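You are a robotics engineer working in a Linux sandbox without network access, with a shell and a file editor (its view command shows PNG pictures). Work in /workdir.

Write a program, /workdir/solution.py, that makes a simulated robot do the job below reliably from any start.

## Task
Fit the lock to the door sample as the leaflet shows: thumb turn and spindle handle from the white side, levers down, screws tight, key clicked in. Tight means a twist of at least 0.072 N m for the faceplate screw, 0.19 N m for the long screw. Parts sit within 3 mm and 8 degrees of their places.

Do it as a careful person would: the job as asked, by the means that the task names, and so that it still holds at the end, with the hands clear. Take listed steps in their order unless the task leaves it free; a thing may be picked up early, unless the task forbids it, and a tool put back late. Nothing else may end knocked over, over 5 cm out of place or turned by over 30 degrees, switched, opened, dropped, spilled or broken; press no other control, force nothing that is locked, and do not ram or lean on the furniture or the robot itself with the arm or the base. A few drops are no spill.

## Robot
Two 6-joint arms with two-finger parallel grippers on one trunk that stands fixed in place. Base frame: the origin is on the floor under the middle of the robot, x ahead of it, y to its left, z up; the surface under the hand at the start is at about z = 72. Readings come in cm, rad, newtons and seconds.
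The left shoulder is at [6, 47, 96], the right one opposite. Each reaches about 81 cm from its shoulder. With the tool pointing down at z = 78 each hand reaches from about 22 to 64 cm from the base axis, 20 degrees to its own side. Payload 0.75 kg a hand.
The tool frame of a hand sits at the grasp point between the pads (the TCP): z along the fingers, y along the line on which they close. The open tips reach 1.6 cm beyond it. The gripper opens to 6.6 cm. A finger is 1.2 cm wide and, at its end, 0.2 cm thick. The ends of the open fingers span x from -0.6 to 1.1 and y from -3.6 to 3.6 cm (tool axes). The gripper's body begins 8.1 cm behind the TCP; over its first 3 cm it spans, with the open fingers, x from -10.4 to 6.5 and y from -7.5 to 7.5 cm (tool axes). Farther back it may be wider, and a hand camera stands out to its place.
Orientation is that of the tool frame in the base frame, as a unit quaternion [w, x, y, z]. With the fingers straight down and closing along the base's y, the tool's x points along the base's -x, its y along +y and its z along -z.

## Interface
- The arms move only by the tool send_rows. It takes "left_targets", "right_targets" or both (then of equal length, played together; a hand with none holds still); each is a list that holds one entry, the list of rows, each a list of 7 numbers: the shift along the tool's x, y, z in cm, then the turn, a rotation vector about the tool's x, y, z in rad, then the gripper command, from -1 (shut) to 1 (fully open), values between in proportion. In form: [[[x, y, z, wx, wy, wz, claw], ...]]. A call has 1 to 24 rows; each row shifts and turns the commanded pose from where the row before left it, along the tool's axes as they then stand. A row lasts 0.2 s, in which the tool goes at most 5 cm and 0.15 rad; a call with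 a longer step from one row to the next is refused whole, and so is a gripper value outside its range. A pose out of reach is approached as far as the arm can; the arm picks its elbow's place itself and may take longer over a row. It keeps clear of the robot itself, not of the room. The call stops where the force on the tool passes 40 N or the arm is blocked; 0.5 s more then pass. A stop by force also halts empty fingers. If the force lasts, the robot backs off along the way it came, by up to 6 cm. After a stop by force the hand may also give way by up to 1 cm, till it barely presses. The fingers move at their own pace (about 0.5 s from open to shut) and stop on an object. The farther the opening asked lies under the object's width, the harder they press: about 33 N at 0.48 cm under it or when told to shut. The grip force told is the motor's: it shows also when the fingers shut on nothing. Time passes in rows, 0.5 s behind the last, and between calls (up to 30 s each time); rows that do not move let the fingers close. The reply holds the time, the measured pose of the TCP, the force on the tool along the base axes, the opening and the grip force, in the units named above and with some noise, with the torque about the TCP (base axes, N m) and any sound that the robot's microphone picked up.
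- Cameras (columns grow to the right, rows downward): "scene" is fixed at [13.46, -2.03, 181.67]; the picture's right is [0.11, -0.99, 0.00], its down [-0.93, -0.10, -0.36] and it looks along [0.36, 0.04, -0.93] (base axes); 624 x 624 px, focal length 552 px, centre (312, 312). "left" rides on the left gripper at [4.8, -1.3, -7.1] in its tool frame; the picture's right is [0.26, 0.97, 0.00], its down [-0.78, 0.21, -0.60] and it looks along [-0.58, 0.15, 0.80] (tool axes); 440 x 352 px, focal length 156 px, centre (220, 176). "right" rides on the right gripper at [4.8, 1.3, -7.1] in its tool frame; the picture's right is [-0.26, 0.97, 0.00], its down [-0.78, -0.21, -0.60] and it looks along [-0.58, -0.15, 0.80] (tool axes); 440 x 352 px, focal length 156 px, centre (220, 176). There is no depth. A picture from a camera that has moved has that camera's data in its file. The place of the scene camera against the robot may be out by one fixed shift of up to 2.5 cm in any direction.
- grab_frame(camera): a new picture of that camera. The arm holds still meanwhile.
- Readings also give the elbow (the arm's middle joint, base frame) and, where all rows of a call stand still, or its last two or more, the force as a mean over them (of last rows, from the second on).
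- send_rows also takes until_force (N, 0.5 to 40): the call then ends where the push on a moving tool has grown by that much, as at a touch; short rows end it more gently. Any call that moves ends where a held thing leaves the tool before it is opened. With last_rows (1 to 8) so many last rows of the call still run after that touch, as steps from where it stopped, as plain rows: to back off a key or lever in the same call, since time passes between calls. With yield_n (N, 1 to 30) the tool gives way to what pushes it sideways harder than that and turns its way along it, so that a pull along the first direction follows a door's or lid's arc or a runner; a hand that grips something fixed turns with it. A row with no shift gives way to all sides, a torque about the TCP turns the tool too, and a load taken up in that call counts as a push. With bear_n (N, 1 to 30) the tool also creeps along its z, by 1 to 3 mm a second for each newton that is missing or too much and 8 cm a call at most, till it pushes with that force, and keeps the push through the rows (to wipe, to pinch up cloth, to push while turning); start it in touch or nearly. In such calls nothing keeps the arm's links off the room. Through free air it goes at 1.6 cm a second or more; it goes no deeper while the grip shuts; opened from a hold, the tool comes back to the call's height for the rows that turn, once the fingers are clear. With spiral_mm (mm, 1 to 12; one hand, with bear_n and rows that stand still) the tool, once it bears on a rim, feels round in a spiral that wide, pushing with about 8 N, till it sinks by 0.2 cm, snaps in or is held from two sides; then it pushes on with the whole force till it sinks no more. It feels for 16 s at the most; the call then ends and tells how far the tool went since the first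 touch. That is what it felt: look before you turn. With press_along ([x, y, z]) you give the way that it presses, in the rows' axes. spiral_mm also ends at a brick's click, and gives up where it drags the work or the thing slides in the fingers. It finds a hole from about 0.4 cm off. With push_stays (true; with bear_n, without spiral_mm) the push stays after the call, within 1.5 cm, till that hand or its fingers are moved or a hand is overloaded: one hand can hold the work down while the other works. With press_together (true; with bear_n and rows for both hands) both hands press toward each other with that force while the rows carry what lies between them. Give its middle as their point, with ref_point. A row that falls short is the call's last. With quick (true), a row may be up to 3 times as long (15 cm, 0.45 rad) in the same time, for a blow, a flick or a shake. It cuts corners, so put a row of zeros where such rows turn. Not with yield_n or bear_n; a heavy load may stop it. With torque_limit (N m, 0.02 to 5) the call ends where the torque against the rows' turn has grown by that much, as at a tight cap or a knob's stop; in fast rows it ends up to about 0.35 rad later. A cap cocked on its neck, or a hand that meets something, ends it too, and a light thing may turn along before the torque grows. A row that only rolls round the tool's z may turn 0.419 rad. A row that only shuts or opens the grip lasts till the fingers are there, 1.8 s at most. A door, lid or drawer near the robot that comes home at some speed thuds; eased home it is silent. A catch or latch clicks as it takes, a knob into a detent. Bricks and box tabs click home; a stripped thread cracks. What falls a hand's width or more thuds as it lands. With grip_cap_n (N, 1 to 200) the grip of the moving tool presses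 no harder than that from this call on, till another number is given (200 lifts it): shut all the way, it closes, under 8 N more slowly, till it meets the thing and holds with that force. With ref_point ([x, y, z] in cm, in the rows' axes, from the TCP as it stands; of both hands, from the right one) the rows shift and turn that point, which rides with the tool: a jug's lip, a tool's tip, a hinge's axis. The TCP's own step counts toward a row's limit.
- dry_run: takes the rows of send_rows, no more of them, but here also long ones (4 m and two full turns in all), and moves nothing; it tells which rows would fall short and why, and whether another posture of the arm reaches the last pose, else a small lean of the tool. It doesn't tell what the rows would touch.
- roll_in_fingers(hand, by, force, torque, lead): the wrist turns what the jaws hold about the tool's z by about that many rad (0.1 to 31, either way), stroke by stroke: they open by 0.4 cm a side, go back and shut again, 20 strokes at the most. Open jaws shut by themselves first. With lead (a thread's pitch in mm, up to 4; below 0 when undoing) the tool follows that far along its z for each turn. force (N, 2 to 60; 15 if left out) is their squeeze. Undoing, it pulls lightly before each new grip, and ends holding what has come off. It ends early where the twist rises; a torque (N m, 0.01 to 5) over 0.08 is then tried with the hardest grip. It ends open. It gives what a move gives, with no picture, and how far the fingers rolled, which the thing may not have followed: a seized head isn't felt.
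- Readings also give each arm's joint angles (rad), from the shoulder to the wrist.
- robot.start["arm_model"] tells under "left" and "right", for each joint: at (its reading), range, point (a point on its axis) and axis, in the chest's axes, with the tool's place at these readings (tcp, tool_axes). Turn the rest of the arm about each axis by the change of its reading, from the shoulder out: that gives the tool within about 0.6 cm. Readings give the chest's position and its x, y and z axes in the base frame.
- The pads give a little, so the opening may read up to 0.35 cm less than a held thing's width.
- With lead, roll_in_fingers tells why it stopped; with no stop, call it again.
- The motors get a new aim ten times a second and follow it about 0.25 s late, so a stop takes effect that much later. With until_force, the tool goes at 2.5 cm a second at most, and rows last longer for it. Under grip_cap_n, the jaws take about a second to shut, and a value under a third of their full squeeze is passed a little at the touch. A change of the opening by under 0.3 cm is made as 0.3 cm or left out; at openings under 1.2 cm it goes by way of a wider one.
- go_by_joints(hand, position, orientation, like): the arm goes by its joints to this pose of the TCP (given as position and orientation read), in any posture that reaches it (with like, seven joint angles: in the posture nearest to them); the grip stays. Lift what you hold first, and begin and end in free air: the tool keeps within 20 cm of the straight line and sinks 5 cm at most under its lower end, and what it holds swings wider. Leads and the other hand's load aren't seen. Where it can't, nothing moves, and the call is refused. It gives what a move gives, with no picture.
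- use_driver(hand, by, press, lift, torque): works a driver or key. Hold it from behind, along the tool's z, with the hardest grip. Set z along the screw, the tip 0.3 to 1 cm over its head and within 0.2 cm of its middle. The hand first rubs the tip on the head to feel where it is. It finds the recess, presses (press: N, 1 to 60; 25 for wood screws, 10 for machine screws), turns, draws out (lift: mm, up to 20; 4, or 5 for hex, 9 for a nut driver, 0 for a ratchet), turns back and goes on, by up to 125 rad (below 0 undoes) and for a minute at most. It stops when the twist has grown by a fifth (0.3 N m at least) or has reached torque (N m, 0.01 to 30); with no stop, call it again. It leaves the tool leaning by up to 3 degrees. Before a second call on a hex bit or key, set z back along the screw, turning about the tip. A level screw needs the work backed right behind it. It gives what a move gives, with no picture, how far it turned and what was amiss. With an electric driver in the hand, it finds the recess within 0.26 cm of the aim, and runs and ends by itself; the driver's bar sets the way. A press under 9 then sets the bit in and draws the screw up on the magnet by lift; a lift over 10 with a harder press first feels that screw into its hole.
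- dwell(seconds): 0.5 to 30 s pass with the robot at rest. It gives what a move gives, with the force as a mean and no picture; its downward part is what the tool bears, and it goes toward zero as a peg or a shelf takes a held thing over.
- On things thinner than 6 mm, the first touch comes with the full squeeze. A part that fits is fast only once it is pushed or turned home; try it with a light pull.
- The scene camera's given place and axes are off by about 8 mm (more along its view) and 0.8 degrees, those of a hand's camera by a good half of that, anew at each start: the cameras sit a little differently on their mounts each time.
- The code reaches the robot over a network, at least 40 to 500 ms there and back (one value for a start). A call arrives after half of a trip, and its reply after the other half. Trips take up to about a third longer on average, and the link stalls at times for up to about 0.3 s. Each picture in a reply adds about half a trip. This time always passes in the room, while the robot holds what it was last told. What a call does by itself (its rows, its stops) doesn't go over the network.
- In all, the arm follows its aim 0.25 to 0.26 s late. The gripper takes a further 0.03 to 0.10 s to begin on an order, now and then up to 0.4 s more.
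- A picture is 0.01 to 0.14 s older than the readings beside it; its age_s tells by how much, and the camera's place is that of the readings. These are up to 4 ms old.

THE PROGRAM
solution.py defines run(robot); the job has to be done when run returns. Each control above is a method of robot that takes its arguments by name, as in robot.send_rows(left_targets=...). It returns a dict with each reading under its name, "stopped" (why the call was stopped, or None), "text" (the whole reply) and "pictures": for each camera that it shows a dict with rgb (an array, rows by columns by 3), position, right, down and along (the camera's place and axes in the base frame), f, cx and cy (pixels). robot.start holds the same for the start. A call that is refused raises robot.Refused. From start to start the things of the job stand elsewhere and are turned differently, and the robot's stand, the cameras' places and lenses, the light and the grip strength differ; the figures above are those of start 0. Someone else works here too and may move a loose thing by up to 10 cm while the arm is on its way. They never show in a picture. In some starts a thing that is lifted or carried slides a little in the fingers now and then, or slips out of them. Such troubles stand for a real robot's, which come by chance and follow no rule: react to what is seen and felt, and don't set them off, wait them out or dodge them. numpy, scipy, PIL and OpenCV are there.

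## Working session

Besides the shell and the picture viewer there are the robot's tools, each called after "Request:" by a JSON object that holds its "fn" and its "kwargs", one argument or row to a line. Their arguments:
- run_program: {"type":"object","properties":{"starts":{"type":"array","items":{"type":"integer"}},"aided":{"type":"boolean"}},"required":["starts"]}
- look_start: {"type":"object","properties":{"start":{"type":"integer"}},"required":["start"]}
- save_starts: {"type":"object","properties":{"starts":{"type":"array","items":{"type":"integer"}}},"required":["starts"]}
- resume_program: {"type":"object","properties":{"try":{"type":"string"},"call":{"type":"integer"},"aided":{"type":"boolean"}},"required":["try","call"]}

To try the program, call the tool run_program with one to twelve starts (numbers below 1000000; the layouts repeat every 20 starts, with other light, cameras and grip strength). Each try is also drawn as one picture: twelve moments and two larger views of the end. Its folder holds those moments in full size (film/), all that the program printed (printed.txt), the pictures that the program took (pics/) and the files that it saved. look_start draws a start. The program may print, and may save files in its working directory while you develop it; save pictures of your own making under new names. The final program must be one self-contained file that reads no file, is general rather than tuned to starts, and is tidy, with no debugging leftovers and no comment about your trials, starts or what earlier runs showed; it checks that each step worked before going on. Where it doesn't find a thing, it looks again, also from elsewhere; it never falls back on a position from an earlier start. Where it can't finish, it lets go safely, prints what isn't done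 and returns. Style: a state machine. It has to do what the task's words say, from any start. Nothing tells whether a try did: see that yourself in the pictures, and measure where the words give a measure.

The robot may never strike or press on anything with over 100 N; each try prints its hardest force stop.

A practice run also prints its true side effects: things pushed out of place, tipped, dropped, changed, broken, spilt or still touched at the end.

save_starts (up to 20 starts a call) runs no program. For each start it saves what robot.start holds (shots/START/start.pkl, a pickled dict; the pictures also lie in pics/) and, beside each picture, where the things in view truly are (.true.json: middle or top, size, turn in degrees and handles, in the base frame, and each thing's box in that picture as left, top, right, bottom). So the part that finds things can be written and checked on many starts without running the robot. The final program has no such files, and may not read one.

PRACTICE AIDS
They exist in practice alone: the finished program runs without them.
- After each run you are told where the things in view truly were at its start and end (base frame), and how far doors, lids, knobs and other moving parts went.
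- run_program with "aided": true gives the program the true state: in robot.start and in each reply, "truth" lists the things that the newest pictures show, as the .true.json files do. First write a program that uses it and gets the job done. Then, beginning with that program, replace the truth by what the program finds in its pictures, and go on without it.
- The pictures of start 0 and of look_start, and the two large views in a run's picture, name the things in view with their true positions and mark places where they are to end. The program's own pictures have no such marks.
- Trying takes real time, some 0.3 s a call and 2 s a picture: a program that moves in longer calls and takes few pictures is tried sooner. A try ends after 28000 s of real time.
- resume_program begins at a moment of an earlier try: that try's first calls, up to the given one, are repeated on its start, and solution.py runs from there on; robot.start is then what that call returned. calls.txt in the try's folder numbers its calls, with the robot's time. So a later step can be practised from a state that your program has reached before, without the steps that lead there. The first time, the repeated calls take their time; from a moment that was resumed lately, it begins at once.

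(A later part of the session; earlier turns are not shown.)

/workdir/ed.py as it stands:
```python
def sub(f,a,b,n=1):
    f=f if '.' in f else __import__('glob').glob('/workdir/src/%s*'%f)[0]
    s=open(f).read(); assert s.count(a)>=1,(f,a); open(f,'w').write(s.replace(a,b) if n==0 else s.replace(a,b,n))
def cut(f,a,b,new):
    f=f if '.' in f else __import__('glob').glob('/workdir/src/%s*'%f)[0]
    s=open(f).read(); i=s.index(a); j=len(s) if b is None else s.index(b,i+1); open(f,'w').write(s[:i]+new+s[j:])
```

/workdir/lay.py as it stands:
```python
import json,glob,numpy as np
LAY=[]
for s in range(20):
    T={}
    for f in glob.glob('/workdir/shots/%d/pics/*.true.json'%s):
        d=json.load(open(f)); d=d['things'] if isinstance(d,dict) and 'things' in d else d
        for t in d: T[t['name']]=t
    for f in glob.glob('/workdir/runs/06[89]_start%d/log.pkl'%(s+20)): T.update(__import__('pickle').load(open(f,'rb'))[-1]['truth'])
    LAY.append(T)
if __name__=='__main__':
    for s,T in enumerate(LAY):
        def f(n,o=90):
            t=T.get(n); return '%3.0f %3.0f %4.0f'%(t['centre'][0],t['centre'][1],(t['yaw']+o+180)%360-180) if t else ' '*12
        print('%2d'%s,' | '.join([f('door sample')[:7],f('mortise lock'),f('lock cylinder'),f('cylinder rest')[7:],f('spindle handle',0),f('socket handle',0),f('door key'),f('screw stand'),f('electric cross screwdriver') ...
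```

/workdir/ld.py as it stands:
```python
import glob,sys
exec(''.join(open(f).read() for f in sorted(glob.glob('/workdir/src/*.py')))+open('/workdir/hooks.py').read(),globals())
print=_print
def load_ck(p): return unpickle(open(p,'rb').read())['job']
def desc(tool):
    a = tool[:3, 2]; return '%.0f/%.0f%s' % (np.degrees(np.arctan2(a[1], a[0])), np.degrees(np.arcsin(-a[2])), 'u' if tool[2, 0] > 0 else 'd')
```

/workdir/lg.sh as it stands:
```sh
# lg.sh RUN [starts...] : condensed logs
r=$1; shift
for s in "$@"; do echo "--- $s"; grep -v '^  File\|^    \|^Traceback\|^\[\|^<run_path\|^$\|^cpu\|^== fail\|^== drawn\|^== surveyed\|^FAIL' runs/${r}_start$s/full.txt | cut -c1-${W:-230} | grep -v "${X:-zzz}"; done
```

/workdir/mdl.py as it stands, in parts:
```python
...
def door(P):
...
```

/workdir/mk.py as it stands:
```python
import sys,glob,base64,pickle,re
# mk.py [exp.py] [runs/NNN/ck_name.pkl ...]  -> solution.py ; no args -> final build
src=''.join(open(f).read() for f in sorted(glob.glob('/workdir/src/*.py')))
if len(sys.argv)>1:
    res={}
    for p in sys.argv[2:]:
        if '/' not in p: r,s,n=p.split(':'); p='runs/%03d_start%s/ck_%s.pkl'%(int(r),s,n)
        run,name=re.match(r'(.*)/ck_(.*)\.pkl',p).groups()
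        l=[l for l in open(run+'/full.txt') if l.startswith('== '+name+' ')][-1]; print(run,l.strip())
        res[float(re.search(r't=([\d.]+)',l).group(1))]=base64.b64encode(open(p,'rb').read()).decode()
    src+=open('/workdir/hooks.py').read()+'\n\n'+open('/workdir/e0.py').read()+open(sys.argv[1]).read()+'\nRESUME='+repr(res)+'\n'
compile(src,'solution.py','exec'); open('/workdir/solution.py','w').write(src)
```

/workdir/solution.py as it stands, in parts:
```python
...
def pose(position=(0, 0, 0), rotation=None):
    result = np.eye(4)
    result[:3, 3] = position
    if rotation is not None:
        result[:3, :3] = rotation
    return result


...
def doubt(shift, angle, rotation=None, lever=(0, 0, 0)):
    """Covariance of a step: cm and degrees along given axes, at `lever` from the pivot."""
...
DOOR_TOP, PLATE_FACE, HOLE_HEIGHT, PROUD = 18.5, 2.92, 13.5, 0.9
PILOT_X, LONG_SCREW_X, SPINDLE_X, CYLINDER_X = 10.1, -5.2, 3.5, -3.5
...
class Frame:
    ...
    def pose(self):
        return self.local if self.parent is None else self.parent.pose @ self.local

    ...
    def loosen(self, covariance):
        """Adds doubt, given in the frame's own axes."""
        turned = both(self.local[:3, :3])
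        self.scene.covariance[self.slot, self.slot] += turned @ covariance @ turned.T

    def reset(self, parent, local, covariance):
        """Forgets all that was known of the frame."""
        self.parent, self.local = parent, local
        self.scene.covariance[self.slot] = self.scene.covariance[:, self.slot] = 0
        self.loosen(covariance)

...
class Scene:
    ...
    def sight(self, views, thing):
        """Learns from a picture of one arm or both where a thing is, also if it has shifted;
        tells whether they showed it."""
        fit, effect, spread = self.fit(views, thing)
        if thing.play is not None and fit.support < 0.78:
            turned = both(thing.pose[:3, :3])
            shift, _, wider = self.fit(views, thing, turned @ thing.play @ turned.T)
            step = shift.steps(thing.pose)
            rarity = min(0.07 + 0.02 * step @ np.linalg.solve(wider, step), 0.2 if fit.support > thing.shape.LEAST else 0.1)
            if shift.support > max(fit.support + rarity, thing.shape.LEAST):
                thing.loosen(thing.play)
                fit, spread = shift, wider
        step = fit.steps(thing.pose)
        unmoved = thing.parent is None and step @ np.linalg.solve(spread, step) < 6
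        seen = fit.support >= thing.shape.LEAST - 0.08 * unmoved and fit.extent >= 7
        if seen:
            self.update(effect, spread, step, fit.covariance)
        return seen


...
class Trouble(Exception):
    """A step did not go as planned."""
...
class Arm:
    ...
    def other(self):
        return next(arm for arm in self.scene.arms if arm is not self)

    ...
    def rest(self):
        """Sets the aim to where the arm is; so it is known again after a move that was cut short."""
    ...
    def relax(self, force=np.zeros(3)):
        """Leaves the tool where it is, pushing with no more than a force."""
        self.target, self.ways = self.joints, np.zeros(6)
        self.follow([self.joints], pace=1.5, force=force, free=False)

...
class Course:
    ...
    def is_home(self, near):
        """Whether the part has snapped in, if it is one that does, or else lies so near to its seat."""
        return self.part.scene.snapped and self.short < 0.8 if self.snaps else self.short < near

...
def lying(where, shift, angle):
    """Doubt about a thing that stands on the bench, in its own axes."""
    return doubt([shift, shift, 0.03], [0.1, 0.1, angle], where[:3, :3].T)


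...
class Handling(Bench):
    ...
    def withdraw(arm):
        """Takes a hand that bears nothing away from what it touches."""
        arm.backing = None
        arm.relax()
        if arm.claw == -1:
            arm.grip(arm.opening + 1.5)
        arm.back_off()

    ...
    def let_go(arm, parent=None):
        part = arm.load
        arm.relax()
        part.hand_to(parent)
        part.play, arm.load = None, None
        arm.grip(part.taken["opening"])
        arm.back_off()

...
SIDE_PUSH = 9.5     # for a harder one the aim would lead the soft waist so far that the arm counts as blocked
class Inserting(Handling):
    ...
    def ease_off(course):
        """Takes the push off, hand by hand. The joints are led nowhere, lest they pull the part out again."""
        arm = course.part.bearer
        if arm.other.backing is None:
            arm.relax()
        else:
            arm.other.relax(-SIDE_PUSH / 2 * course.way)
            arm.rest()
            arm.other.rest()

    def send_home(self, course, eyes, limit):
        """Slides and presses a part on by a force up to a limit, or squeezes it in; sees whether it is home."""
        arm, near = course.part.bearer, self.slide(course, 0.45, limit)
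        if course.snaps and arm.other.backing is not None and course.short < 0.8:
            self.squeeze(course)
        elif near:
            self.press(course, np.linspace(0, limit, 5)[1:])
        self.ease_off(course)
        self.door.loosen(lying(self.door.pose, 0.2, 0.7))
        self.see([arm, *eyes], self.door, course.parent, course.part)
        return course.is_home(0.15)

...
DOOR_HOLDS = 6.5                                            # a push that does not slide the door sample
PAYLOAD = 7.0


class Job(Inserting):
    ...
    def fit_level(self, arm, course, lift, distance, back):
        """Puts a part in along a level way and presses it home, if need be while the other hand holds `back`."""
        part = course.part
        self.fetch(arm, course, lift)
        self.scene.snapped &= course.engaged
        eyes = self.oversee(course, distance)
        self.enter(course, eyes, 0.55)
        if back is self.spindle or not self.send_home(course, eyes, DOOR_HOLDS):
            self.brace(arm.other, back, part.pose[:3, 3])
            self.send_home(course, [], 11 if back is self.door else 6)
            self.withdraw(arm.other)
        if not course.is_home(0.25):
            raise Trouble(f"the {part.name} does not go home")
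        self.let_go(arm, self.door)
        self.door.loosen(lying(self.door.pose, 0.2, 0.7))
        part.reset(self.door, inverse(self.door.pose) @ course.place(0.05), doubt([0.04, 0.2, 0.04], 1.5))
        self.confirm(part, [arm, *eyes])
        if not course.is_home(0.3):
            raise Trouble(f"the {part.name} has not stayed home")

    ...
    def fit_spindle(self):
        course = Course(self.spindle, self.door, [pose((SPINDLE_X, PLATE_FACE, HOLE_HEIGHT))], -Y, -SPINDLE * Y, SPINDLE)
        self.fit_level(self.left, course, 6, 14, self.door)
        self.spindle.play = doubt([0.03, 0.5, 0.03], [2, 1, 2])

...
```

Request:
{"fn": "run_program", "kwargs": {
  "starts": [121,123,127,128,129,130,138]
}}

```text
start 121: the program ran to its end; ended at 1307 s after 744 calls; force stops 0; side effects: none; picture: runs/093_start121/film.png
truly, at the start (base frame, cm): mortise lock middle [51.2, 12.8, 77.5], turned -69.0 degrees; lock cylinder middle [49.5, 31.5, 74.5], turned -153.0 degrees; spindle handle middle [37.1, 30.6, 72.9], turned -2.0 degrees; socket handle middle [35.1, -19.9, 72.9], turned 4.0 degrees; door key middle [50.5, -25.0, 74.4], turned -93.0 degrees; faceplate screw middle [47.1, -31.7, 76.8], turned -81.0 degrees; long screw middle [48.3, -39.7, 75.4], turned -81.0 degrees; electric cross screwdriver middle [59.7, -37.1, 87.9], turned -76.0 degrees; door sample middle [52.0, -5.0, 81.2], turned -90.0 degrees; key rest middle [50.5, -25.2, 73.0], turned -93.0 degrees; screw stand middle [47.7, -35.7, 74.2], turned -81.0 degrees; way bar (green end pushed in: it drives in; red: o middle [59.2, -37.2, 82.8], slid to 0.5 (shut -0.5, open 0.5); lock holder middle [51.2, 12.8, 74.0], turned -69.0 degrees; tool block middle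 [59.8, -37.0, 75.5], turned -76.0 degrees; cylinder rest middle [50.0, 30.6, 73.0], turned -86.0 degrees
truly, at the end (base frame, cm): mortise lock middle [50.4, -5.0, 87.7], turned -90.0 degrees; lock cylinder middle [46.4, -3.4, 85.4], turned -92.0 degrees; spindle handle middle [53.9, -3.1, 80.5], turned -88.0 degrees; socket handle middle [53.9, -10.7, 80.5], turned -169.0 degrees; door key middle [46.9, -8.3, 85.5], turned -167.0 degrees; faceplate screw middle [40.3, -5.1, 89.7], turned -156.0 degrees; long screw middle [45.2, -5.0, 88.0], turned 159.0 degrees; electric cross screwdriver middle [59.8, -36.9, 87.9], turned -58.0 degrees; way bar (green end pushed in: it drives in; red: o middle [59.3, -37.2, 82.9], slid to 0.5 (shut -0.5, open 0.5); screw stand middle [47.9, -36.2, 74.2], turned -84.0 degrees; cylinder rest middle [50.0, 30.6, 73.0], turned -86.0 degrees; tool block middle [59.6, -37.1, 75.5], turned -76.0 degrees; key rest middle [50.5, -25.3, 73.0], turned -93.0 degrees
truly, parts that move: way bar (green end pushed in: it drives in; red: o slides from -5 (shut) to 5 (open) mm: 5 at the start, 5 to 5 on the way, 5 at the end; electric cross screwdriver shaft turns from 0 (shut) to 360 (open) degrees: -0 at the start, -6933.2 to -0 on the way, -6933.2 at the end
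c167 Could not put the lock into its mortise: the lock sticks in its mortise
c744 The lock is fitted.

start 123: the program ran to its end; ended at 1316 s after 731 calls; force stops 0; side effects: none; picture: runs/093_start123/film.png
truly, at the start (base frame, cm): mortise lock middle [48.0, 19.2, 77.5], turned -95.0 degrees; lock cylinder middle [62.9, 37.3, 74.5], turned -163.0 degrees; spindle handle middle [48.1, 39.8, 72.9], turned 34.0 degrees; socket handle middle [43.3, -14.2, 72.9], turned -6.0 degrees; door key middle [59.9, -18.6, 74.4], turned -107.0 degrees; faceplate screw middle [44.6, -30.6, 76.8], turned -93.0 degrees; faceplate screw middle [44.4, -34.6, 76.8], turned -93.0 degrees; long screw middle [44.3, -38.6, 75.4], turned -93.0 degrees; lock holder middle [48.0, 19.2, 74.0], turned -95.0 degrees; door sample middle [57.0, 0.0, 81.2], turned -90.0 degrees; screw stand middle [44.4, -34.6, 74.2], turned -93.0 degrees; key rest middle [59.9, -18.7, 73.0], turned -107.0 degrees; electric cross screwdriver middle [58.6, -39.6, 87.9], turned -96.0 degrees; way bar (green end pushed in: it drives in; red: o middle [58.2, -39.5, 82.8], slid to 0.5 (shut -0.5, open 0.5); tool block middle [58.7, -39.6, 75.5], turned -96.0 degrees
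truly, at the end (base frame, cm): mortise lock middle [55.5, 0.5, 87.7], turned -90.0 degrees; lock cylinder middle [51.5, 2.1, 85.4], turned -92.0 degrees; spindle handle middle [58.9, 2.4, 80.5], turned -90.0 degrees; socket handle middle [59.0, -5.3, 80.5], turned -102.0 degrees; door key middle [52.0, -2.8, 85.5], turned -168.0 degrees; faceplate screw middle [45.4, 0.5, 89.7], turned 165.0 degrees; faceplate screw middle [65.6, 0.5, 89.7], turned 121.0 degrees; long screw middle [50.3, 0.5, 88.0], turned 169.0 degrees; electric cross screwdriver middle [58.4, -39.8, 87.9], turned -114.0 degrees; screw stand middle [44.5, -34.6, 74.2], turned -92.0 degrees; tool block middle [58.8, -39.5, 75.5], turned -96.0 degrees; lock holder middle [48.0, 19.2, 74.0], turned -95.0 degrees
truly, parts that move: way bar (green end pushed in: it drives in; red: o slides from -5 (shut) to 5 (open) mm: 5 at the start, 5 to 5 on the way, 5 at the end; electric cross screwdriver shaft turns from 0 (shut) to 360 (open) degrees: -0 at the start, -6936.6 to -0 on the way, -6936.6 at the end
c731 The lock is fitted.

start 127: the program ran to its end; ended at 1793 s after 868 calls; force stops 0; side effects: none; picture: runs/093_start127/film.png
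truly, at the start (base frame, cm): mortise lock middle [54.2, 16.2, 77.5], turned -78.0 degrees; lock cylinder middle [57.5, 32.1, 74.5], turned -174.0 degrees; spindle handle middle [44.7, 33.9, 72.9], turned -8.0 degrees; socket handle middle [40.8, -21.8, 72.9], turned 27.0 degrees; door key middle [62.3, -28.9, 74.4], turned -91.0 degrees; faceplate screw middle [44.7, -31.1, 76.8], turned -94.0 degrees; long screw middle [44.1, -39.0, 75.4], turned -94.0 degrees; lock holder middle [54.2, 16.2, 74.0], turned -78.0 degrees; door sample middle [57.0, -5.0, 81.2], turned -90.0 degrees; cylinder rest middle [57.6, 31.0, 73.0], turned -107.0 degrees; screw stand middle [44.4, -35.0, 74.2], turned -94.0 degrees
truly, at the end (base frame, cm): mortise lock middle [55.1, -5.2, 87.7], turned -90.0 degrees; lock cylinder middle [51.1, -3.6, 85.4], turned -92.0 degrees; spindle handle middle [58.5, -3.2, 80.5], turned -77.0 degrees; door key middle [51.6, -8.4, 85.5], turned -155.0 degrees; faceplate screw middle [45.0, -5.2, 89.7], turned 158.0 degrees; faceplate screw middle [65.2, -5.1, 89.7], turned -49.0 degrees; long screw middle [49.9, -5.2, 88.0], turned 155.0 degrees; screw stand middle [44.3, -35.0, 74.2], turned -94.0 degrees; electric cross screwdriver middle [71.1, -36.0, 87.9], turned -100.0 degrees; cylinder rest middle [57.6, 31.0, 73.0], turned -107.0 degrees
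truly, parts that move: way bar (green end pushed in: it drives in; red: o slides from -5 (shut) to 5 (open) mm: 5 at the start, 5 to 5 on the way, 5 at the end; electric cross screwdriver shaft turns from 0 (shut) to 360 (open) degrees: -0 at the start, -6899.3 to -0 on the way, -6899.3 at the end
c180 Could not set the far faceplate screw: the far screw is not where it was
c618 Could not snap the socket handle on: the socket handle does not go home
c720 Could not snap the socket handle on: the socket handle has not stayed home
c868 The lock is fitted.

start 128: the program ran to its end; ended at 1284 s after 757 calls; force stops 0; side effects: none; picture: runs/093_start128/film.png
truly, at the start (base frame, cm): mortise lock middle [60.7, 16.6, 77.5], turned -74.0 degrees; lock cylinder middle [67.3, 31.0, 74.5], turned -149.0 degrees; spindle handle middle [46.4, 33.2, 72.9], turned -20.0 degrees; socket handle middle [49.7, -28.2, 72.9], turned 20.0 degrees; door key middle [55.2, -18.8, 74.4], turned -80.0 degrees; faceplate screw middle [54.6, -37.5, 76.8], turned -103.0 degrees; faceplate screw middle [53.7, -41.4, 76.8], turned -103.0 degrees; long screw middle [52.8, -45.3, 75.4], turned -103.0 degrees; door sample middle [57.0, -5.0, 81.2], turned -90.0 degrees; key rest middle [55.3, -18.9, 73.0], turned -80.0 degrees
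truly, at the end (base frame, cm): mortise lock middle [55.2, -5.0, 87.7], turned -90.0 degrees; lock cylinder middle [51.2, -3.4, 85.4], turned -92.0 degrees; spindle handle middle [58.7, -3.0, 80.5], turned -85.0 degrees; socket handle middle [58.6, -10.6, 80.5], turned -175.0 degrees; door key middle [51.6, -8.2, 85.5], turned -159.0 degrees; faceplate screw middle [45.1, -5.0, 89.7], turned 128.0 degrees; faceplate screw middle [65.3, -4.8, 89.7], turned -129.0 degrees; long screw middle [50.0, -5.0, 88.0], turned -103.0 degrees; screw stand middle [53.7, -41.5, 74.2], turned -103.0 degrees; electric cross screwdriver middle [70.1, -37.1, 87.9], turned -109.0 degrees; way bar (green end pushed in: it drives in; red: o middle [69.7, -37.0, 82.8], slid to 0.5 (shut -0.5, open 0.5)
truly, parts that move: way bar (green end pushed in: it drives in; red: o slides from -5 (shut) to 5 (open) mm: 5 at the start, 5 to 5 on the way, 5 at the end; electric cross screwdriver shaft turns from 0 (shut) to 360 (open) degrees: -0 at the start, -6858 to -0 on the way, -6858 at the end
c598 Could not snap the socket handle on: the socket handle does not go home
c757 The lock is fitted.

start 129: the program ran to its end; ended at 1675 s after 784 calls; force stops 0; side effects: none; picture: runs/093_start129/film.png
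truly, at the start (base frame, cm): mortise lock middle [53.4, 19.5, 77.5], turned -100.0 degrees; lock cylinder middle [57.4, 38.4, 74.5], turned -123.0 degrees; spindle handle middle [40.6, 34.6, 72.9], turned -32.0 degrees; socket handle middle [44.9, -19.2, 72.9], turned 33.0 degrees; door key middle [59.3, -14.9, 74.4], turned -119.0 degrees; faceplate screw middle [48.2, -33.7, 76.8], turned -104.0 degrees; faceplate screw middle [47.3, -37.6, 76.8], turned -104.0 degrees; long screw middle [46.3, -41.5, 75.4], turned -104.0 degrees; door sample middle [52.0, 0.0, 81.2], turned -90.0 degrees; lock holder middle [53.4, 19.5, 74.0], turned -100.0 degrees
truly, at the end (base frame, cm): mortise lock middle [50.2, 0.3, 87.7], turned -88.0 degrees; lock cylinder middle [46.1, 1.8, 85.4], turned -90.0 degrees; spindle handle middle [53.5, 2.3, 80.5], turned -56.0 degrees; socket handle middle [53.7, -5.3, 80.5], turned -176.0 degrees; door key middle [46.7, -3.1, 85.5], turned -170.0 degrees; faceplate screw middle [40.0, 0.0, 89.7], turned -129.0 degrees; long screw middle [45.0, 0.1, 88.0], turned 172.0 degrees; screw stand middle [47.6, -37.6, 74.2], turned -102.0 degrees; electric cross screwdriver middle [65.8, -34.0, 87.9], turned -106.0 degrees; way bar (green end pushed in: it drives in; red: o middle [65.5, -33.9, 82.8], slid to 0.5 (shut -0.5, open 0.5); cylinder rest middle [58.3, 37.8, 73.0], turned -56.0 degrees; lock holder middle [53.4, 19.5, 74.0], turned -100.0 degrees; electric cross screwdriver shaft middle [66.1, -34.0, 77.5], turned to -6885.4 degrees (shut 0.0, open 360.0)
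truly, parts that move: way bar (green end pushed in: it drives in; red: o slides from -5 (shut) to 5 (open) mm: 5 at the start, 5 to 5 on the way, 5 at the end; electric cross screwdriver shaft turns from 0 (shut) to 360 (open) degrees: -0 at the start, -6885.4 to -0 on the way, -6885.4 at the end
c615 Could not snap the socket handle on: the socket handle does not go home
c784 The lock is fitted.

start 130: the program ran to its end; ended at 1561 s after 827 calls; force stops 0; side effects: none; picture: runs/093_start130/film.png
truly, at the start (base frame, cm): mortise lock middle [62.8, 24.8, 77.5], turned -68.0 degrees; lock cylinder middle [61.4, 44.5, 74.5], turned -145.0 degrees; spindle handle middle [48.2, 42.7, 72.9], turned 23.0 degrees; socket handle middle [39.9, -11.5, 72.9], turned 16.0 degrees; door key middle [53.3, -18.4, 74.4], turned -99.0 degrees; electric cross screwdriver middle [56.2, -29.6, 87.9], turned -74.0 degrees; door sample middle [57.0, 5.0, 81.2], turned -90.0 degrees; way bar (green end pushed in: it drives in; red: o middle [55.8, -29.8, 82.8], slid to 0.5 (shut -0.5, open 0.5); key rest middle [53.2, -18.6, 73.0], turned -99.0 degrees; screw stand middle [44.0, -32.1, 74.2], turned -51.0 degrees; tool block middle [56.3, -29.6, 75.5], turned -74.0 degrees
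truly, at the end (base frame, cm): mortise lock middle [55.1, 5.2, 87.7], turned -90.0 degrees; lock cylinder middle [51.1, 6.8, 85.4], turned -92.0 degrees; spindle handle middle [58.6, 7.0, 80.5], turned -93.0 degrees; socket handle middle [58.7, -0.7, 80.5], turned -7.0 degrees; faceplate screw middle [45.0, 5.1, 89.7], turned -111.0 degrees; faceplate screw middle [65.2, 5.0, 89.7], turned -106.0 degrees; long screw middle [49.9, 5.2, 88.0], turned -91.0 degrees; electric cross screwdriver middle [56.0, -29.6, 87.9], turned -92.0 degrees; way bar (green end pushed in: it drives in; red: o middle [55.6, -29.6, 82.8], slid to 0.5 (shut -0.5, open 0.5); screw stand middle [44.1, -32.3, 74.2], turned -51.0 degrees; tool block middle [56.3, -29.6, 75.5], turned -74.0 degrees
truly, parts that move: way bar (green end pushed in: it drives in; red: o slides from -5 (shut) to 5 (open) mm: 5 at the start, 5 to 5 on the way, 5 at the end; electric cross screwdriver shaft turns from 0 (shut) to 360 (open) degrees: -0 at the start, -7078.8 to -0 on the way, -7078.8 at the end
c497 Could not put the spindle handle in from the white side: stopped in row 7 (left hand): the held thing left the tool; the commanded
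c827 The lock is fitted.

start 138: the program ran to its end; ended at 1512 s after 833 calls; force stops 0; side effects: none; picture: runs/093_start138/film.png
truly, at the start (base frame, cm): mortise lock middle [53.5, 9.0, 77.5], turned -85.0 degrees; lock cylinder middle [55.5, 34.9, 74.5], turned -165.0 degrees; spindle handle middle [41.2, 26.5, 72.9], turned 11.0 degrees; socket handle middle [44.7, -22.6, 72.9], turned 20.0 degrees; door key middle [58.0, -18.4, 74.4], turned -99.0 degrees; faceplate screw middle [46.1, -31.9, 76.8], turned -103.0 degrees; faceplate screw middle [45.2, -35.8, 76.8], turned -103.0 degrees; long screw middle [44.3, -39.7, 75.4], turned -103.0 degrees; lock holder middle [53.5, 9.0, 74.0], turned -85.0 degrees; electric cross screwdriver middle [60.6, -37.3, 87.9], turned -97.0 degrees; door sample middle [57.0, -5.0, 81.2], turned -90.0 degrees; screw stand middle [45.2, -35.8, 74.2], turned -103.0 degrees; way bar (green end pushed in: it drives in; red: o middle [60.2, -37.3, 82.8], slid to 0.5 (shut -0.5, open 0.5); cylinder rest middle [55.8, 33.9, 73.0], turned -98.0 degrees; key rest middle [58.0, -18.5, 73.0], turned -99.0 degrees; electric cross screwdriver shaft middle [60.7, -37.3, 77.5], turned to -0.0 degrees (shut 0.0, open 360.0)
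truly, at the end (base frame, cm): mortise lock middle [55.0, -4.8, 87.7], turned -88.0 degrees; lock cylinder middle [50.9, -3.2, 85.4], turned -90.0 degrees; spindle handle middle [58.4, -2.7, 80.5], turned -82.0 degrees; socket handle middle [58.6, -10.4, 80.5], turned -175.0 degrees; faceplate screw middle [44.9, -5.1, 89.7], turned -88.0 degrees; faceplate screw middle [65.1, -4.4, 89.7], turned 115.0 degrees; long screw middle [49.8, -4.9, 88.0], turned 171.0 degrees; electric cross screwdriver middle [60.9, -37.7, 87.9], turned -114.0 degrees; screw stand middle [45.2, -35.8, 74.2], turned -103.0 degrees; way bar (green end pushed in: it drives in; red: o middle [60.4, -37.4, 82.9], slid to 0.5 (shut -0.5, open 0.5); electric cross screwdriver shaft middle [60.8, -37.4, 77.5], turned to -6805.8 degrees (shut 0.0, open 360.0); cylinder rest middle [55.8, 33.9, 73.0], turned -98.0 degrees; tool block middle [60.8, -37.4, 75.5], turned -98.0 degrees
truly, parts that move: way bar (green end pushed in: it drives in; red: o slides from -5 (shut) to 5 (open) mm: 5 at the start, 5 to 5 on the way, 5 at the end; electric cross screwdriver shaft turns from 0 (shut) to 360 (open) degrees: -0 at the start, -6805.8 to -0 on the way, -6805.8 at the end
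c480 Could not put the spindle handle in from the white side: stopped in row 9 (left hand): the held thing left the tool; the commanded
c833 The lock is fitted.
```

```bash
cd /workdir; python3 t_v.py x $(ls runs/093*/fits.pkl); grep "heard: pop\|thud" runs/093*/full.txt; grep -c "heard: snap" runs/093*/full.txt | tr '\n' ' '; X="heard: click" W=400 bash lg.sh 093 121 | sed -n '/== LOCK/,/== SET_N/p' | head -30;  for s in 127 128 129; do X="heard: click\|^Could" W=230 bash lg.sh 093 $s | sed -n '/== SOCKET/,/== KEY/p' | head -60; done; X="heard: click" W=200 bash lg.sh 093 127 | sed -n '/== SET_FAR/,/== DRIVE_F/p'
```

```text
runs/093_start127/full.txt:  [616] heard: pop
runs/093_start128/full.txt:  [594] heard: pop
runs/093_start129/full.txt:  [611] heard: pop
runs/093_start121/full.txt:2 runs/093_start123/full.txt:2 runs/093_start127/full.txt:3 runs/093_start128/full.txt:3 runs/093_start129/full.txt:3 runs/093_start130/full.txt:2 runs/093_start138/full.txt:2 == LOCK  call 105  t=200.7  cpu 20
 took l lock w3.56 -69/10d q[ 0.4  0.8  1.8 -0.9 -1.1  0.4]
 enter [-0.21  0.06 -0.27] [-0.17  0.1   0.66] -91/10d
 stirred 0.14999999999999997 -> [ 0.09 -0.21 -5.4 ]
 stirred 0.16 -> [ 0.1  -0.25 -4.52]
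 stirred 0.17 -> [ 0.28 -0.29 -4.06]
 stirred 0.18 -> [ 0.31 -0.24 -3.99]
 stirred 0.23 -> [ 0.29 -0.23 -3.93]
 stirred 0.28 -> [ 0.28 -0.24 -3.9 ]
 slide 6.18@0(-1,1) 6.00@0(-1,1) 5.84@1(-2,0) 5.76@1(-1,-0) 5.75@2(-1,-0) 5.73@3(-1,0) 5.22@3(-0,-2) 5.17@2(0,-1) 5.14@3(-0,-1) 5.06@4(0,-1) 5.01@5(0,-1) 5.01@5(0,-1) 4.35@5(2,-2) 4.31@4(3,-1) 4.27@5(4,-2) 4.04@4(3,-2) 4.04@5(3,-2) 3.98@5(3,-2) 3.98@5(3,-2) 3.91@5(3,-2) 3.91@5(3,-2)
 TROUBLE c167 the lock sticks in its mortise < fit_lock
Could not put the lock into its mortise: the lock sticks in its mortise
 haul left 6.85
 regain True
 slide 2.33@0(-2,-2) 0.28@0(-1,-1)
 stirred 0.15 -> [-0.12  0.18 -0.01]
 lock at [-0.03 0.03 0.09 | -0.2 -0.1 -0.2]
== SET_NEAR  call 196  t=390.2  cpu 36
== SOCKET  call 533  t=1106.3  cpu 75
 took r socket handle w1.80 -25/90d q[0.6 0.6 1.9 0.  0.7 0.1]
 took l socket handle w1.60 -88/19u q[ 0.7  0.6  1.7  1.8  0.8 -0.1]
 took r socket handle w1.67 68/11u q[0.7 0.1 2.1 2.3 0.6 0.4]
 enter [-0.13 -0.04 -0.23] [-0.1   0.05  0.62] 92/37u
 slide 0.64@0(-0,-0) 0.27@0(1,1)
 press 0.28@2(1,1) 0.27@4(1,1) 0.25@6(0,1) 0.26@8(1,1) 0.20@9(0,0)
  [611] heard: snap
 squeezed [-0.06  0.1  -0.15]
  fit259 c615 r spindle handle 0.00/0 [0.00 0.00 0.00 | 0.0 0.0 0.0] chi 0.0 UNSEEN
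 seat [-0.09  0.17 -0.12] []
  [616] heard: pop
 TROUBLE c618 the socket handle does not go home < fit_level fit_socket
 haul left -0.16
 regain True
  fit266 c643 rl spindle handle 0.58/38 [-0.02 0.56 -0.03 | 0.9 0.0 -0.9] chi 1.3 SHIFT(0.20)
 enter [-0.21  0.08 -0.25] [ 0.08 -0.01  0.36] 91/37u
 stirred 0.14999999999999997 -> [ 0.17  0.09 -0.66]
 stirred 0.19999999999999998 -> [ 0.16  0.05 -0.62]
 stirred 0.25 -> [ 0.16  0.09 -0.51]
 stirred 0.26 -> [ 0.13  0.09 -0.48]
 slide 0.92@0(0,-1) 0.72@0(2,1) 0.71@1(1,2) 0.70@2(1,2) 0.67@4(-0,1) 0.65@3(1,0) 0.66@5(1,-0) 0.66@6(1,-0) 0.62@6(1,0) 0.61@6(1,0) 0.52@6(1,1) 0.51@6(1,0)
 press 0.48@2(1,1) 0.48@4(1,0) 0.48@6(1,0) 0.46@8(1,0) 0.46@10(1,0)
  [708] heard: snap
 squeezed [ 0.18  0.21 -0.26]
  fit281 c712 r spindle handle 0.00/0 [0.00 0.00 0.00 | 0.0 0.0 0.0] chi 0.0 UNSEEN
  fit282 c712 r socket handle 0.59/54 [0.10 -0.06 0.21 | -2.7 -0.5 -1.7] chi 1.4 SHIFT(0.25)
 seat [ 0.15  0.06 -0.28] []
 TROUBLE c720 the socket handle has not stayed home < fit_level fit_socket
 took r socket handle w1.67 91/35u q[0.3 0.7 1.6 1.3 0.9 1. ]
  fit298 c751 rl spindle handle 0.00/0 [0.00 0.00 0.00 | 0.0 0.0 0.0] chi 0.0 UNSEEN
  fit303 c755 l spindle handle 0.71/69 [0.01 -0.71 0.03 | 0.5 -0.5 -0.2] chi 1.5 SHIFT(0.34)
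 slide 
 press 0.14@2(1,-1) 0.12@4(1,-1) 0.09@6(1,-1) 0.07@8(1,-1) -0.11@10(0,0)
 squeezed [0.04 0.01 0.11]
  fit307 c774 r spindle handle 0.00/0 [0.00 0.00 0.00 | 0.0 0.0 0.0] chi 0.0 UNSEEN
  fit308 c774 r socket handle 0.62/86 [0.02 -0.25 0.12 | 0.4 0.3 -0.2] chi 0.9 SHIFT(0.48)
 seat [ 0.06 -0.09 -0.11] []
 final [ 0.03 -0.   -0.07]
== KEY  call 782  t=1611.5  cpu 104
== SOCKET  call 508  t=876.1  cpu 78
 took r socket handle w1.80 80/90d q[ 0.3  0.7  1.6  0.1  0.8 -0. ]
 took l socket handle w1.58 -113/24u q[0.7 0.9 0.9 1.2 1.2 0.5]
 took r socket handle w1.71 115/11u q[0.5 0.6 1.4 1.5 1.4 0.8]
 enter [ 0.1  -0.12 -0.2 ] [-0.12 -0.    0.58] 89/38u
 slide 0.60@0(-1,-0) 0.23@0(1,2)
 press 0.25@2(1,1) 0.24@4(0,1) 0.24@6(0,1) 0.18@8(-0,1) 0.14@9(-0,1)
  [591] heard: snap
 squeezed [-0.02  0.2   0.18]
  [594] heard: pop
  fit254 c595 r spindle handle 0.00/0 [0.00 0.00 0.00 | 0.0 0.0 0.0] chi 0.0 UNSEEN
  fit255 c595 r socket handle 0.68/100 [0.01 -0.35 0.11 | 0.7 -0.6 -0.5] chi 1.2 SHIFT(0.40)
 seat [-0.02  0.17 -0.16] []
 TROUBLE c598 the socket handle does not go home < fit_level fit_socket
 haul left -0.15
 regain True
 enter [-0.17  0.03 -0.19] [0.03 0.04 0.43] 90/39u
  fit272 c632 l spindle handle 0.72/102 [-0.02 0.36 -0.02 | 0.4 0.0 0.6] chi 1.0 SHIFT(0.54)
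 slide 1.12@0(-1,0) 0.51@0(-0,0) 0.46@0(0,2) 0.44@1(1,2)
 press 0.46@2(1,1) 0.48@4(1,1) 0.49@6(1,1) 0.51@8(1,0) 0.51@9(0,0)
  [658] heard: snap
 squeezed [ 0.09  0.15 -0.47]
  fit276 c662 r spindle handle 0.00/0 [0.00 0.00 0.00 | 0.0 0.0 0.0] chi 0.0 UNSEEN
 seat [ 0.02  0.18 -0.42] []
 final [ 0.01  0.02 -0.26]
== KEY  call 670  t=1130.6  cpu 99
== SOCKET  call 525  t=1146.4  cpu 86
 took r socket handle w1.80 125/90u q[ 0.6  0.7  1.6 -0.   0.8  0. ]
 took l socket handle w1.60 -120/38u q[0.6 0.7 0.9 0.9 1.4 0.3]
 took r socket handle w1.68 77/28u q[1.  0.5 1.4 1.1 0.4 2. ]
 enter [-0.21  0.03 -0.26] [-0.05 -0.03  0.54] 91/43u
 slide 0.84@0(-1,-0) 0.28@0(1,0)
 press 0.18@2(1,0) 0.15@4(1,1) 0.14@6(1,1) 0.13@8(1,0) 0.07@9(0,0)
  [608] heard: snap
 squeezed [0.02 0.1  0.06]
  [611] heard: pop
  fit266 c612 r spindle handle 0.00/0 [0.00 0.00 0.00 | 0.0 0.0 0.0] chi 0.0 UNSEEN
 seat [0.03 0.14 0.  ] []
 TROUBLE c615 the socket handle does not go home < fit_level fit_socket
 haul left -0.33
 regain True
  fit273 c640 rl spindle handle 0.66/33 [-0.01 0.47 -0.02 | -0.5 -0.0 0.1] chi 1.0 SHIFT(0.49)
 enter [-0.15 -0.15 -0.25] [-0.03  0.09  0.45] 91/44u
 stirred 0.14999999999999997 -> [ 0.08  0.09 -0.62]
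 stirred 0.19999999999999998 -> [ 0.09  0.07 -0.59]
 stirred 0.25 -> [ 0.19  0.01 -0.54]
 slide 1.08@0(-0,0) 0.82@0(0,0) 0.69@0(0,0) 0.68@1(1,0) 0.64@3(0,1) 0.63@4(0,1) 0.61@4(1,1) 0.61@5(1,1) 0.61@6(1,0) 0.58@6(1,1) 0.57@6(1,1)
 press 0.54@2(2,0) 0.53@4(2,0) 0.54@6(1,0) 0.52@8(1,0) 0.53@9(1,0)
  [694] heard: snap
 squeezed [ 0.11  0.24 -0.39]
  fit288 c698 r spindle handle 0.00/0 [0.00 0.00 0.00 | 0.0 0.0 0.0] chi 0.0 UNSEEN
  fit289 c698 r socket handle 0.80/56 [-0.08 -0.24 0.18 | 1.0 1.9 1.2] chi 1.1 SHIFT(0.50)
 seat [ 0.01  0.12 -0.65] []
 final [ 0.02  0.01 -0.18]
== KEY  call 706  t=1513.3  cpu 109
== SET_FAR  call 173  t=367.9  cpu 30
  fit59 c180 r far screw 0.59/7 [-0.05 0.01 0.00 | 0.0 0.0 0.0] chi 0.5 UNSEEN
 TROUBLE c180 the far screw is not where it was < clasp take pick fetch set_screw
Could not set the far faceplate screw: the far screw is not where it was
 took r far screw w0.78 -79/30d q[ 0.7  0.8  1.6 -0.8  1.5  2.5]
 enter [-0.09  0.1  -0.08] [-0.03  0.06  0.58] 87/30d
 haul left -0.12
== DRIVE_FAR  call 224  t=492.6  cpu 36
```

```bash
cd /workdir && cp -r src old/src_093 && python3 - <<'E'
from ed import *
sub('50','fit.extent >= 7','fit.extent >= 5')
cut('78','''        """Takes the push off, hand by hand.''','''    def send_home(''','''        """Takes the push off. The joints are led nowhere, and a backing hand goes on leaning on the door,
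        lest the hands pull the part out again."""
        arm = course.part.bearer
        if arm.other.backing is None:
            arm.relax()
        else:
            arm.other.relax(-SIDE_PUSH / 2 * course.way)
            arm.rest()

''')
sub('75','''        arm.backing = None
        arm.relax()
''','''        arm.backing = None
        arm.rest()
''')
cut('80','''            self.withdraw(arm.other)
        if not course.is_home(0.25)''','''        self.door.loosen(lying(self.door.pose, 0.2, 0.7))
        part.reset(''','''        if back is self.spindle and self.scene.snapped:
            back.reset(self.door, SPINDLE_SEAT, doubt([0.04, 0.15, 0.04], 1.5))
        if not course.is_home(0.25):
            raise Trouble(f"the {part.name} does not go home")
        self.let_go(arm, self.door)
        if arm.other.backing is not None:
            self.withdraw(arm.other)
''')
sub('80','[pose((SPINDLE_X, PLATE_FACE, HOLE_HEIGHT))]','[SPINDLE_SEAT]')
sub('80','PAYLOAD = 7.0\n','PAYLOAD = 7.0\nSPINDLE_SEAT = pose((SPINDLE_X, PLATE_FACE, HOLE_HEIGHT))\n')
E
sed -n '/def fit_level/,/def fit_cyl/p' src/80*; sed -n 46,200p src/10*; cat src/20*; python3 mk.py; awk 'length>120{print FILENAME": "FNR": "length}' src/*; python3 -m pyflakes solution.py 2>&1 | head
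```

```text
    def fit_level(self, arm, course, lift, distance, back):
        """Puts a part in along a level way and presses it home, if need be while the other hand holds `back`."""
        part = course.part
        self.fetch(arm, course, lift)
        self.scene.snapped &= course.engaged
        eyes = self.oversee(course, distance)
        self.enter(course, eyes, 0.55)
        if back is self.spindle or not self.send_home(course, eyes, DOOR_HOLDS):
            self.brace(arm.other, back, part.pose[:3, 3])
            self.send_home(course, [], 11 if back is self.door else 6)
        if back is self.spindle and self.scene.snapped:
            back.reset(self.door, SPINDLE_SEAT, doubt([0.04, 0.15, 0.04], 1.5))
        if not course.is_home(0.25):
            raise Trouble(f"the {part.name} does not go home")
        self.let_go(arm, self.door)
        if arm.other.backing is not None:
            self.withdraw(arm.other)
        self.door.loosen(lying(self.door.pose, 0.2, 0.7))
        part.reset(self.door, inverse(self.door.pose) @ course.place(0.05), doubt([0.04, 0.2, 0.04], 1.5))
        self.confirm(part, [arm, *eyes])
        if not course.is_home(0.3):
            raise Trouble(f"the {part.name} has not stayed home")

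    def fit_cylinder(self):

def pose(position=(0, 0, 0), rotation=None):
    result = np.eye(4)
    result[:3, 3] = position
    if rotation is not None:
        result[:3, :3] = rotation
    return result


def inverse(p):
    return pose(-p[:3, :3].T @ p[:3, 3], p[:3, :3].T)


def place(p, points):
    """Points carried by a pose, or by each of an array of poses."""
    shift = p[:3, 3] if p.ndim == 2 else p[..., None, :3, 3]
    return np.asarray(points, float) @ np.swapaxes(p[..., :3, :3], -1, -2) + shift


def axes(z, x):
    """The rotation whose z is along z and whose x is as near to x as that allows."""
    z = unit(z)
    x = unit(np.asarray(x, float) - z * np.dot(x, z))
    return np.column_stack([x, np.cross(z, x), z])


def nudged(p, step):
    """The pose shifted by step[:3] and turned about its own origin by step[3:]."""
    return pose(p[:3, 3] + step[:3], turn(step[3:]) @ p[:3, :3])


def shifted(p, shift):
    return pose(p[:3, 3] + shift, p[:3, :3])


def difference(a, b):
    """The step that takes pose b to pose a."""
    return np.r_[a[:3, 3] - b[:3, 3], turn_vector(a[:3, :3] @ b[:3, :3].T)]


def between(a, b, share):
    return nudged(a, share * difference(b, a))


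def heading(p):
    return np.arctan2(p[1, 0], p[0, 0])


def cross_matrix(v):
    return np.array([[0, -v[2], v[1]], [v[2], 0, -v[0]], [-v[1], v[0], 0]])


def carry(lever):
    """Maps a step at one point of a body to the step at the point `lever` away."""
    result = np.eye(6)
    result[:3, 3:] = -cross_matrix(lever)
    return result


def doubt(shift, angle, rotation=None, lever=(0, 0, 0)):
    """Covariance of a step: cm and degrees along given axes, at `lever` from the pivot."""
    basis = np.diag(np.r_[np.ones(3) * shift, np.ones(3) * angle * DEG] + 1e-5)
    if rotation is not None:
        basis = np.kron(np.eye(2), rotation) @ basis
    basis = carry(lever) @ basis
    return basis @ basis.T


# ----------------------------------------------------------------------------
# Shapes: the edges that a camera sees of a thing, and the solids that hide them.
# ----------------------------------------------------------------------------

# What changes across an edge, from inside to outside, in (light, red - blue, red - green).
ANY, DARK, GREY, WARM, RED, BRIGHT = range(6)
CUES = np.array([[0, 0, 0], [1, 0, 0], [0, 1, 0], [0, -1, 0], [0, 0, -1], [-1, 0, 0]], np.float32)
COLOURS = ["wood", "grey", "yellow", "red", "green"]


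class Shape:
    STEP = 0.2
    LEAST = 0.5     # the share of its edges that a picture must show

    def __init__(self):
        self.marks = np.zeros((0, 18))   # point, tangent, two face normals, outward, cue, weight, length
        self.rods = np.zeros((0, 17))    # centre, tangent, two face normals, radius, taper, cue, weight, length
        self.spots = np.zeros((0, 4))    # point, colour
        self.solids = []                 # (pose, half sizes, is it round about its z)

    def mark(self, points, tangents, faces, outward, cue, weight, length):
        rows = np.zeros((len(points), 18))
        for i, part in enumerate((points, tangents, faces[0], faces[1], outward)):
            rows[:, 3 * i:3 * i + 3] = part
        rows[:, 15:] = cue, weight, length
        self.marks = np.vstack([self.marks, rows])

    def spaced(self, a, b):
        a, b = np.array(a, float), np.array(b, float)
        length = np.linalg.norm(b - a)
        count = max(2, int(length / self.STEP + 0.3))
        return a + (np.arange(count)[:, None] + 0.5) / count * (b - a), unit(b - a), length / count

    def tint(self, colour, a, b, count):
        """A row of spots by whose colour the shape is found."""
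        self.spots = np.vstack([self.spots, np.linspace([*a, COLOURS.index(colour)], [*b, COLOURS.index(colour)], count)])

    def edge(self, a, b, face, other, cue=ANY, weight=1.0):
        """A straight edge between two faces."""
        points, tangent, length = self.spaced(a, b)
        self.mark(points, tangent, (face, other), unit(np.add(face, other)), cue, weight, length)

    def border(self, a, b, face, outward, cue=ANY, weight=1.0):
        """A straight border of a patch or hole that lies in a face."""
        points, tangent, length = self.spaced(a, b)
        self.mark(points, tangent, (face, face), outward, cue, weight, length)

    def outline(self, corners, face, cue=ANY, weight=1.0, closed=True):
        corners = np.array(corners, float)
        for a, b in list(zip(corners, np.roll(corners, -1, 0)))[:None if closed else -1]:
            outward = unit(np.cross(b - a, face))
            self.border(a, b, face, outward * np.sign(outward @ (a - corners.mean(0))), cue, weight)

    def ring(self, centre, face, radius, cue=DARK, weight=1.0, rim=False, arc=np.pi):
        """A round hole in a face or, with rim, the rim of a round end; arc counts from x."""
        frame = axes(face, X if abs(face[0]) < 0.9 else Y)
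        count = max(12, int(2 * arc * radius / self.STEP * 1.5))
        angles = ((np.arange(count) + 0.5) / count * 2 - 1) * arc
        outward = np.outer(np.cos(angles), frame[:, 0]) + np.outer(np.sin(angles), frame[:, 1])
        self.mark(np.add(centre, radius * outward), np.cross(face, outward),
                  (face, outward if rim else face), unit(outward + face) if rim else outward,
                  cue, weight, 2 * arc * radius / count)

    def box(self, low, high):
        low, high = np.minimum(low, high), np.maximum(low, high)
        self.solids.append((pose((low + high) / 2), (high - low) / 2, False))

    def block(self, low, high, cue=ANY, weight=1.0, without=(), rounding=0.0):
        """A box with its edges, but for those of the faces whose normals are in `without`."""
        low, high = np.minimum(low, high), np.maximum(low, high)
        self.box(low + 0.3 * rounding, high - 0.3 * rounding)
        low, high = low + rounding, high - rounding
        for along in range(3):
            i, j = (along + 1) % 3, (along + 2) % 3
            for si, sj in ((-1, -1), (-1, 1), (1, -1), (1, 1)):
                faces = si * np.eye(3)[i], sj * np.eye(3)[j]
                if any(face @ normal > 0.5 for face in faces for normal in without):
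                    continue
                a = np.where(faces[0] + faces[1] > 0, high, low)
                b = np.where(np.eye(3)[along] > 0, high, a)
                if rounding:
                    self.rod(a, b, rounding, cue, weight, faces)
                else:
                    self.edge(a, b, *faces, cue, weight)

    def rod(self, a, b, radius, cue=ANY, weight=1.0, faces=None, taper=0.0):
        """A round bar or cone, or a rounded edge between two faces; its outline depends on the view."""
        points, tangent, length = self.spaced(a, b)
        rows = np.zeros((len(points), 17))
        rows[:, :3], rows[:, 3:6], rows[:, 13:] = points, tangent, (taper, cue, weight, length)
        rows[:, 12] = radius + taper * (points - a) @ tangent
        rows[:, 6:12] = np.ravel(faces) if faces else 0
        self.rods = np.vstack([self.rods, rows])
        if not faces:
            frame = axes(tangent, X if abs(tangent[0]) < 0.9 else Y)
            half = np.array([radius, radius, length * len(points) / 2])
            self.solids.append((pose(points.mean(0), frame), half, True))

    def joined(self, other, where):
        """This shape together with another that sits at a pose in it."""
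        result, marks, rods = Shape(), other.marks.copy(), other.rods.copy()
        for rows, vectors in ((marks, 5), (rods, 4)):
            for i in range(vectors):
                rows[:, 3 * i:3 * i + 3] = rows[:, 3 * i:3 * i + 3] @ where[:3, :3].T
            rows[:, :3] += where[:3, 3]
        result.marks, result.rods = np.vstack([self.marks, marks]), np.vstack([self.rods, rods])
        result.solids, result.spots = self.solids + other.solids_at(where), self.spots
        return result

    def solids_at(self, where):
        return [(where @ frame, half, is_round) for frame, half, is_round in self.solids]

    def balls(self, where):
        """Small balls (x, y, z, radius) along the edges."""
        rows = np.vstack([np.column_stack([self.marks[:, :3], np.full(len(self.marks), 0.1)]), self.rods[:, [0, 1, 2, 12]]])
        rows = rows[np.argsort(-np.linalg.norm(rows[:, :3] - rows[:, :3].mean(0), axis=1))]
        rows = rows[np.unique(np.round(rows[:, :3] / 2.2), axis=0, return_index=True)[1]]
        return np.column_stack([place(where, rows[:, :3]), rows[:, 3]])

    def edges_from(self, eye):
        """Rows of point, tangent, outward, cue, weight, length; and which of them face the eye."""
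        m, r = self.marks, self.rods
        view = unit(eye - m[:, :3])
        one, two = (view * m[:, 6:9]).sum(1), (view * m[:, 9:12]).sum(1)
        level = (m[:, 6:9] == m[:, 9:12]).all(1)
        crease = ~level & (np.minimum(one, two) > 0.05)
        rows = [np.column_stack([m[:, :6], m[:, 12:15], np.where(crease, ANY, m[:, 15]),
                                 m[:, 16] * np.where(crease, 0.4, 1.0), m[:, 17]])]
        facing = [np.maximum(one, two) > np.where(level, 0.2, 0.03)]
        across = eye - r[:, :3]
        across -= r[:, 3:6] * (across * r[:, 3:6]).sum(1, keepdims=True)
        lean = np.minimum(r[:, 12:13] / (np.linalg.norm(across, axis=1, keepdims=True) + 1e-9), 1.0)
        for side in (-1, 1):
            outward = lean * unit(across) + side * np.sqrt(1 - lean ** 2) * np.cross(r[:, 3:6], unit(across))
            rows.append(np.column_stack([r[:, :3] + r[:, 12:13] * outward, r[:, 3:6] + r[:, 13:14] * outward, outward, r[:, 14:]]))
            within = np.minimum((outward * r[:, 6:9]).sum(1), (outward * r[:, 9:12]).sum(1)) >= 0
            facing.append(within & (lean[:, 0] < 0.8))
        return np.vstack(rows), np.concatenate(facing)


def hidden(eye, points, solids, inset=0.02):
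    """Which of the points lie behind one of the solids."""
    result = np.zeros(len(points), bool)
    for frame, half, is_round in solids:
        half = half[:, None] - inset
        start = frame[:3, :3].T @ (eye - frame[:3, 3])[:, None]
        ray = frame[:3, :3].T @ (points - eye).T + 1e-12
        middle, length = -start / ray, half / np.abs(ray)
        enter, leave = (middle - length).max(0), (middle + length).min(0)
        if is_round:
            a, b = (ray[:2] ** 2).sum(0), (ray[:2] * start[:2]).sum(0)
            root = np.sqrt(np.maximum(b * b - a * ((start[:2] ** 2).sum() - half[0] ** 2), 0))
            enter, leave = np.maximum(enter, (-b - root) / a), np.minimum(leave, (root - b) / a)
        result |= np.maximum(enter, 0) < np.minimum(leave, 1)
    return result


def in_front(eye, points, solids, margin):
    """Those of the solids that come within a margin of hiding one of the points."""
    return [solid for solid in solids if hidden(eye, points, [solid], -margin).any()]
src/20_shape.py: 38: 122
src/20_shape.py: 117: 124
src/20_shape.py: 137: 131
src/30_models.py: 210: 122
src/30_models.py: 217: 121
src/40_vision.py: 26: 124
src/40_vision.py: 81: 121
src/45_search.py: 51: 121
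src/45_search.py: 74: 122
src/45_search.py: 79: 121
src/50_scene.py: 134: 124
src/55_kinematics.py: 53: 121
src/58_arm.py: 266: 121
src/60_grasps.py: 209: 121
src/70_bench.py: 65: 123
src/70_bench.py: 81: 124
src/70_bench.py: 147: 127
src/70_bench.py: 160: 122
src/70_bench.py: 199: 125
src/70_bench.py: 218: 124
src/75_hands.py: 167: 126
src/78_fitting.py: 83: 125
src/80_steps.py: 34: 123
python3.13: No module named pyflakes
```

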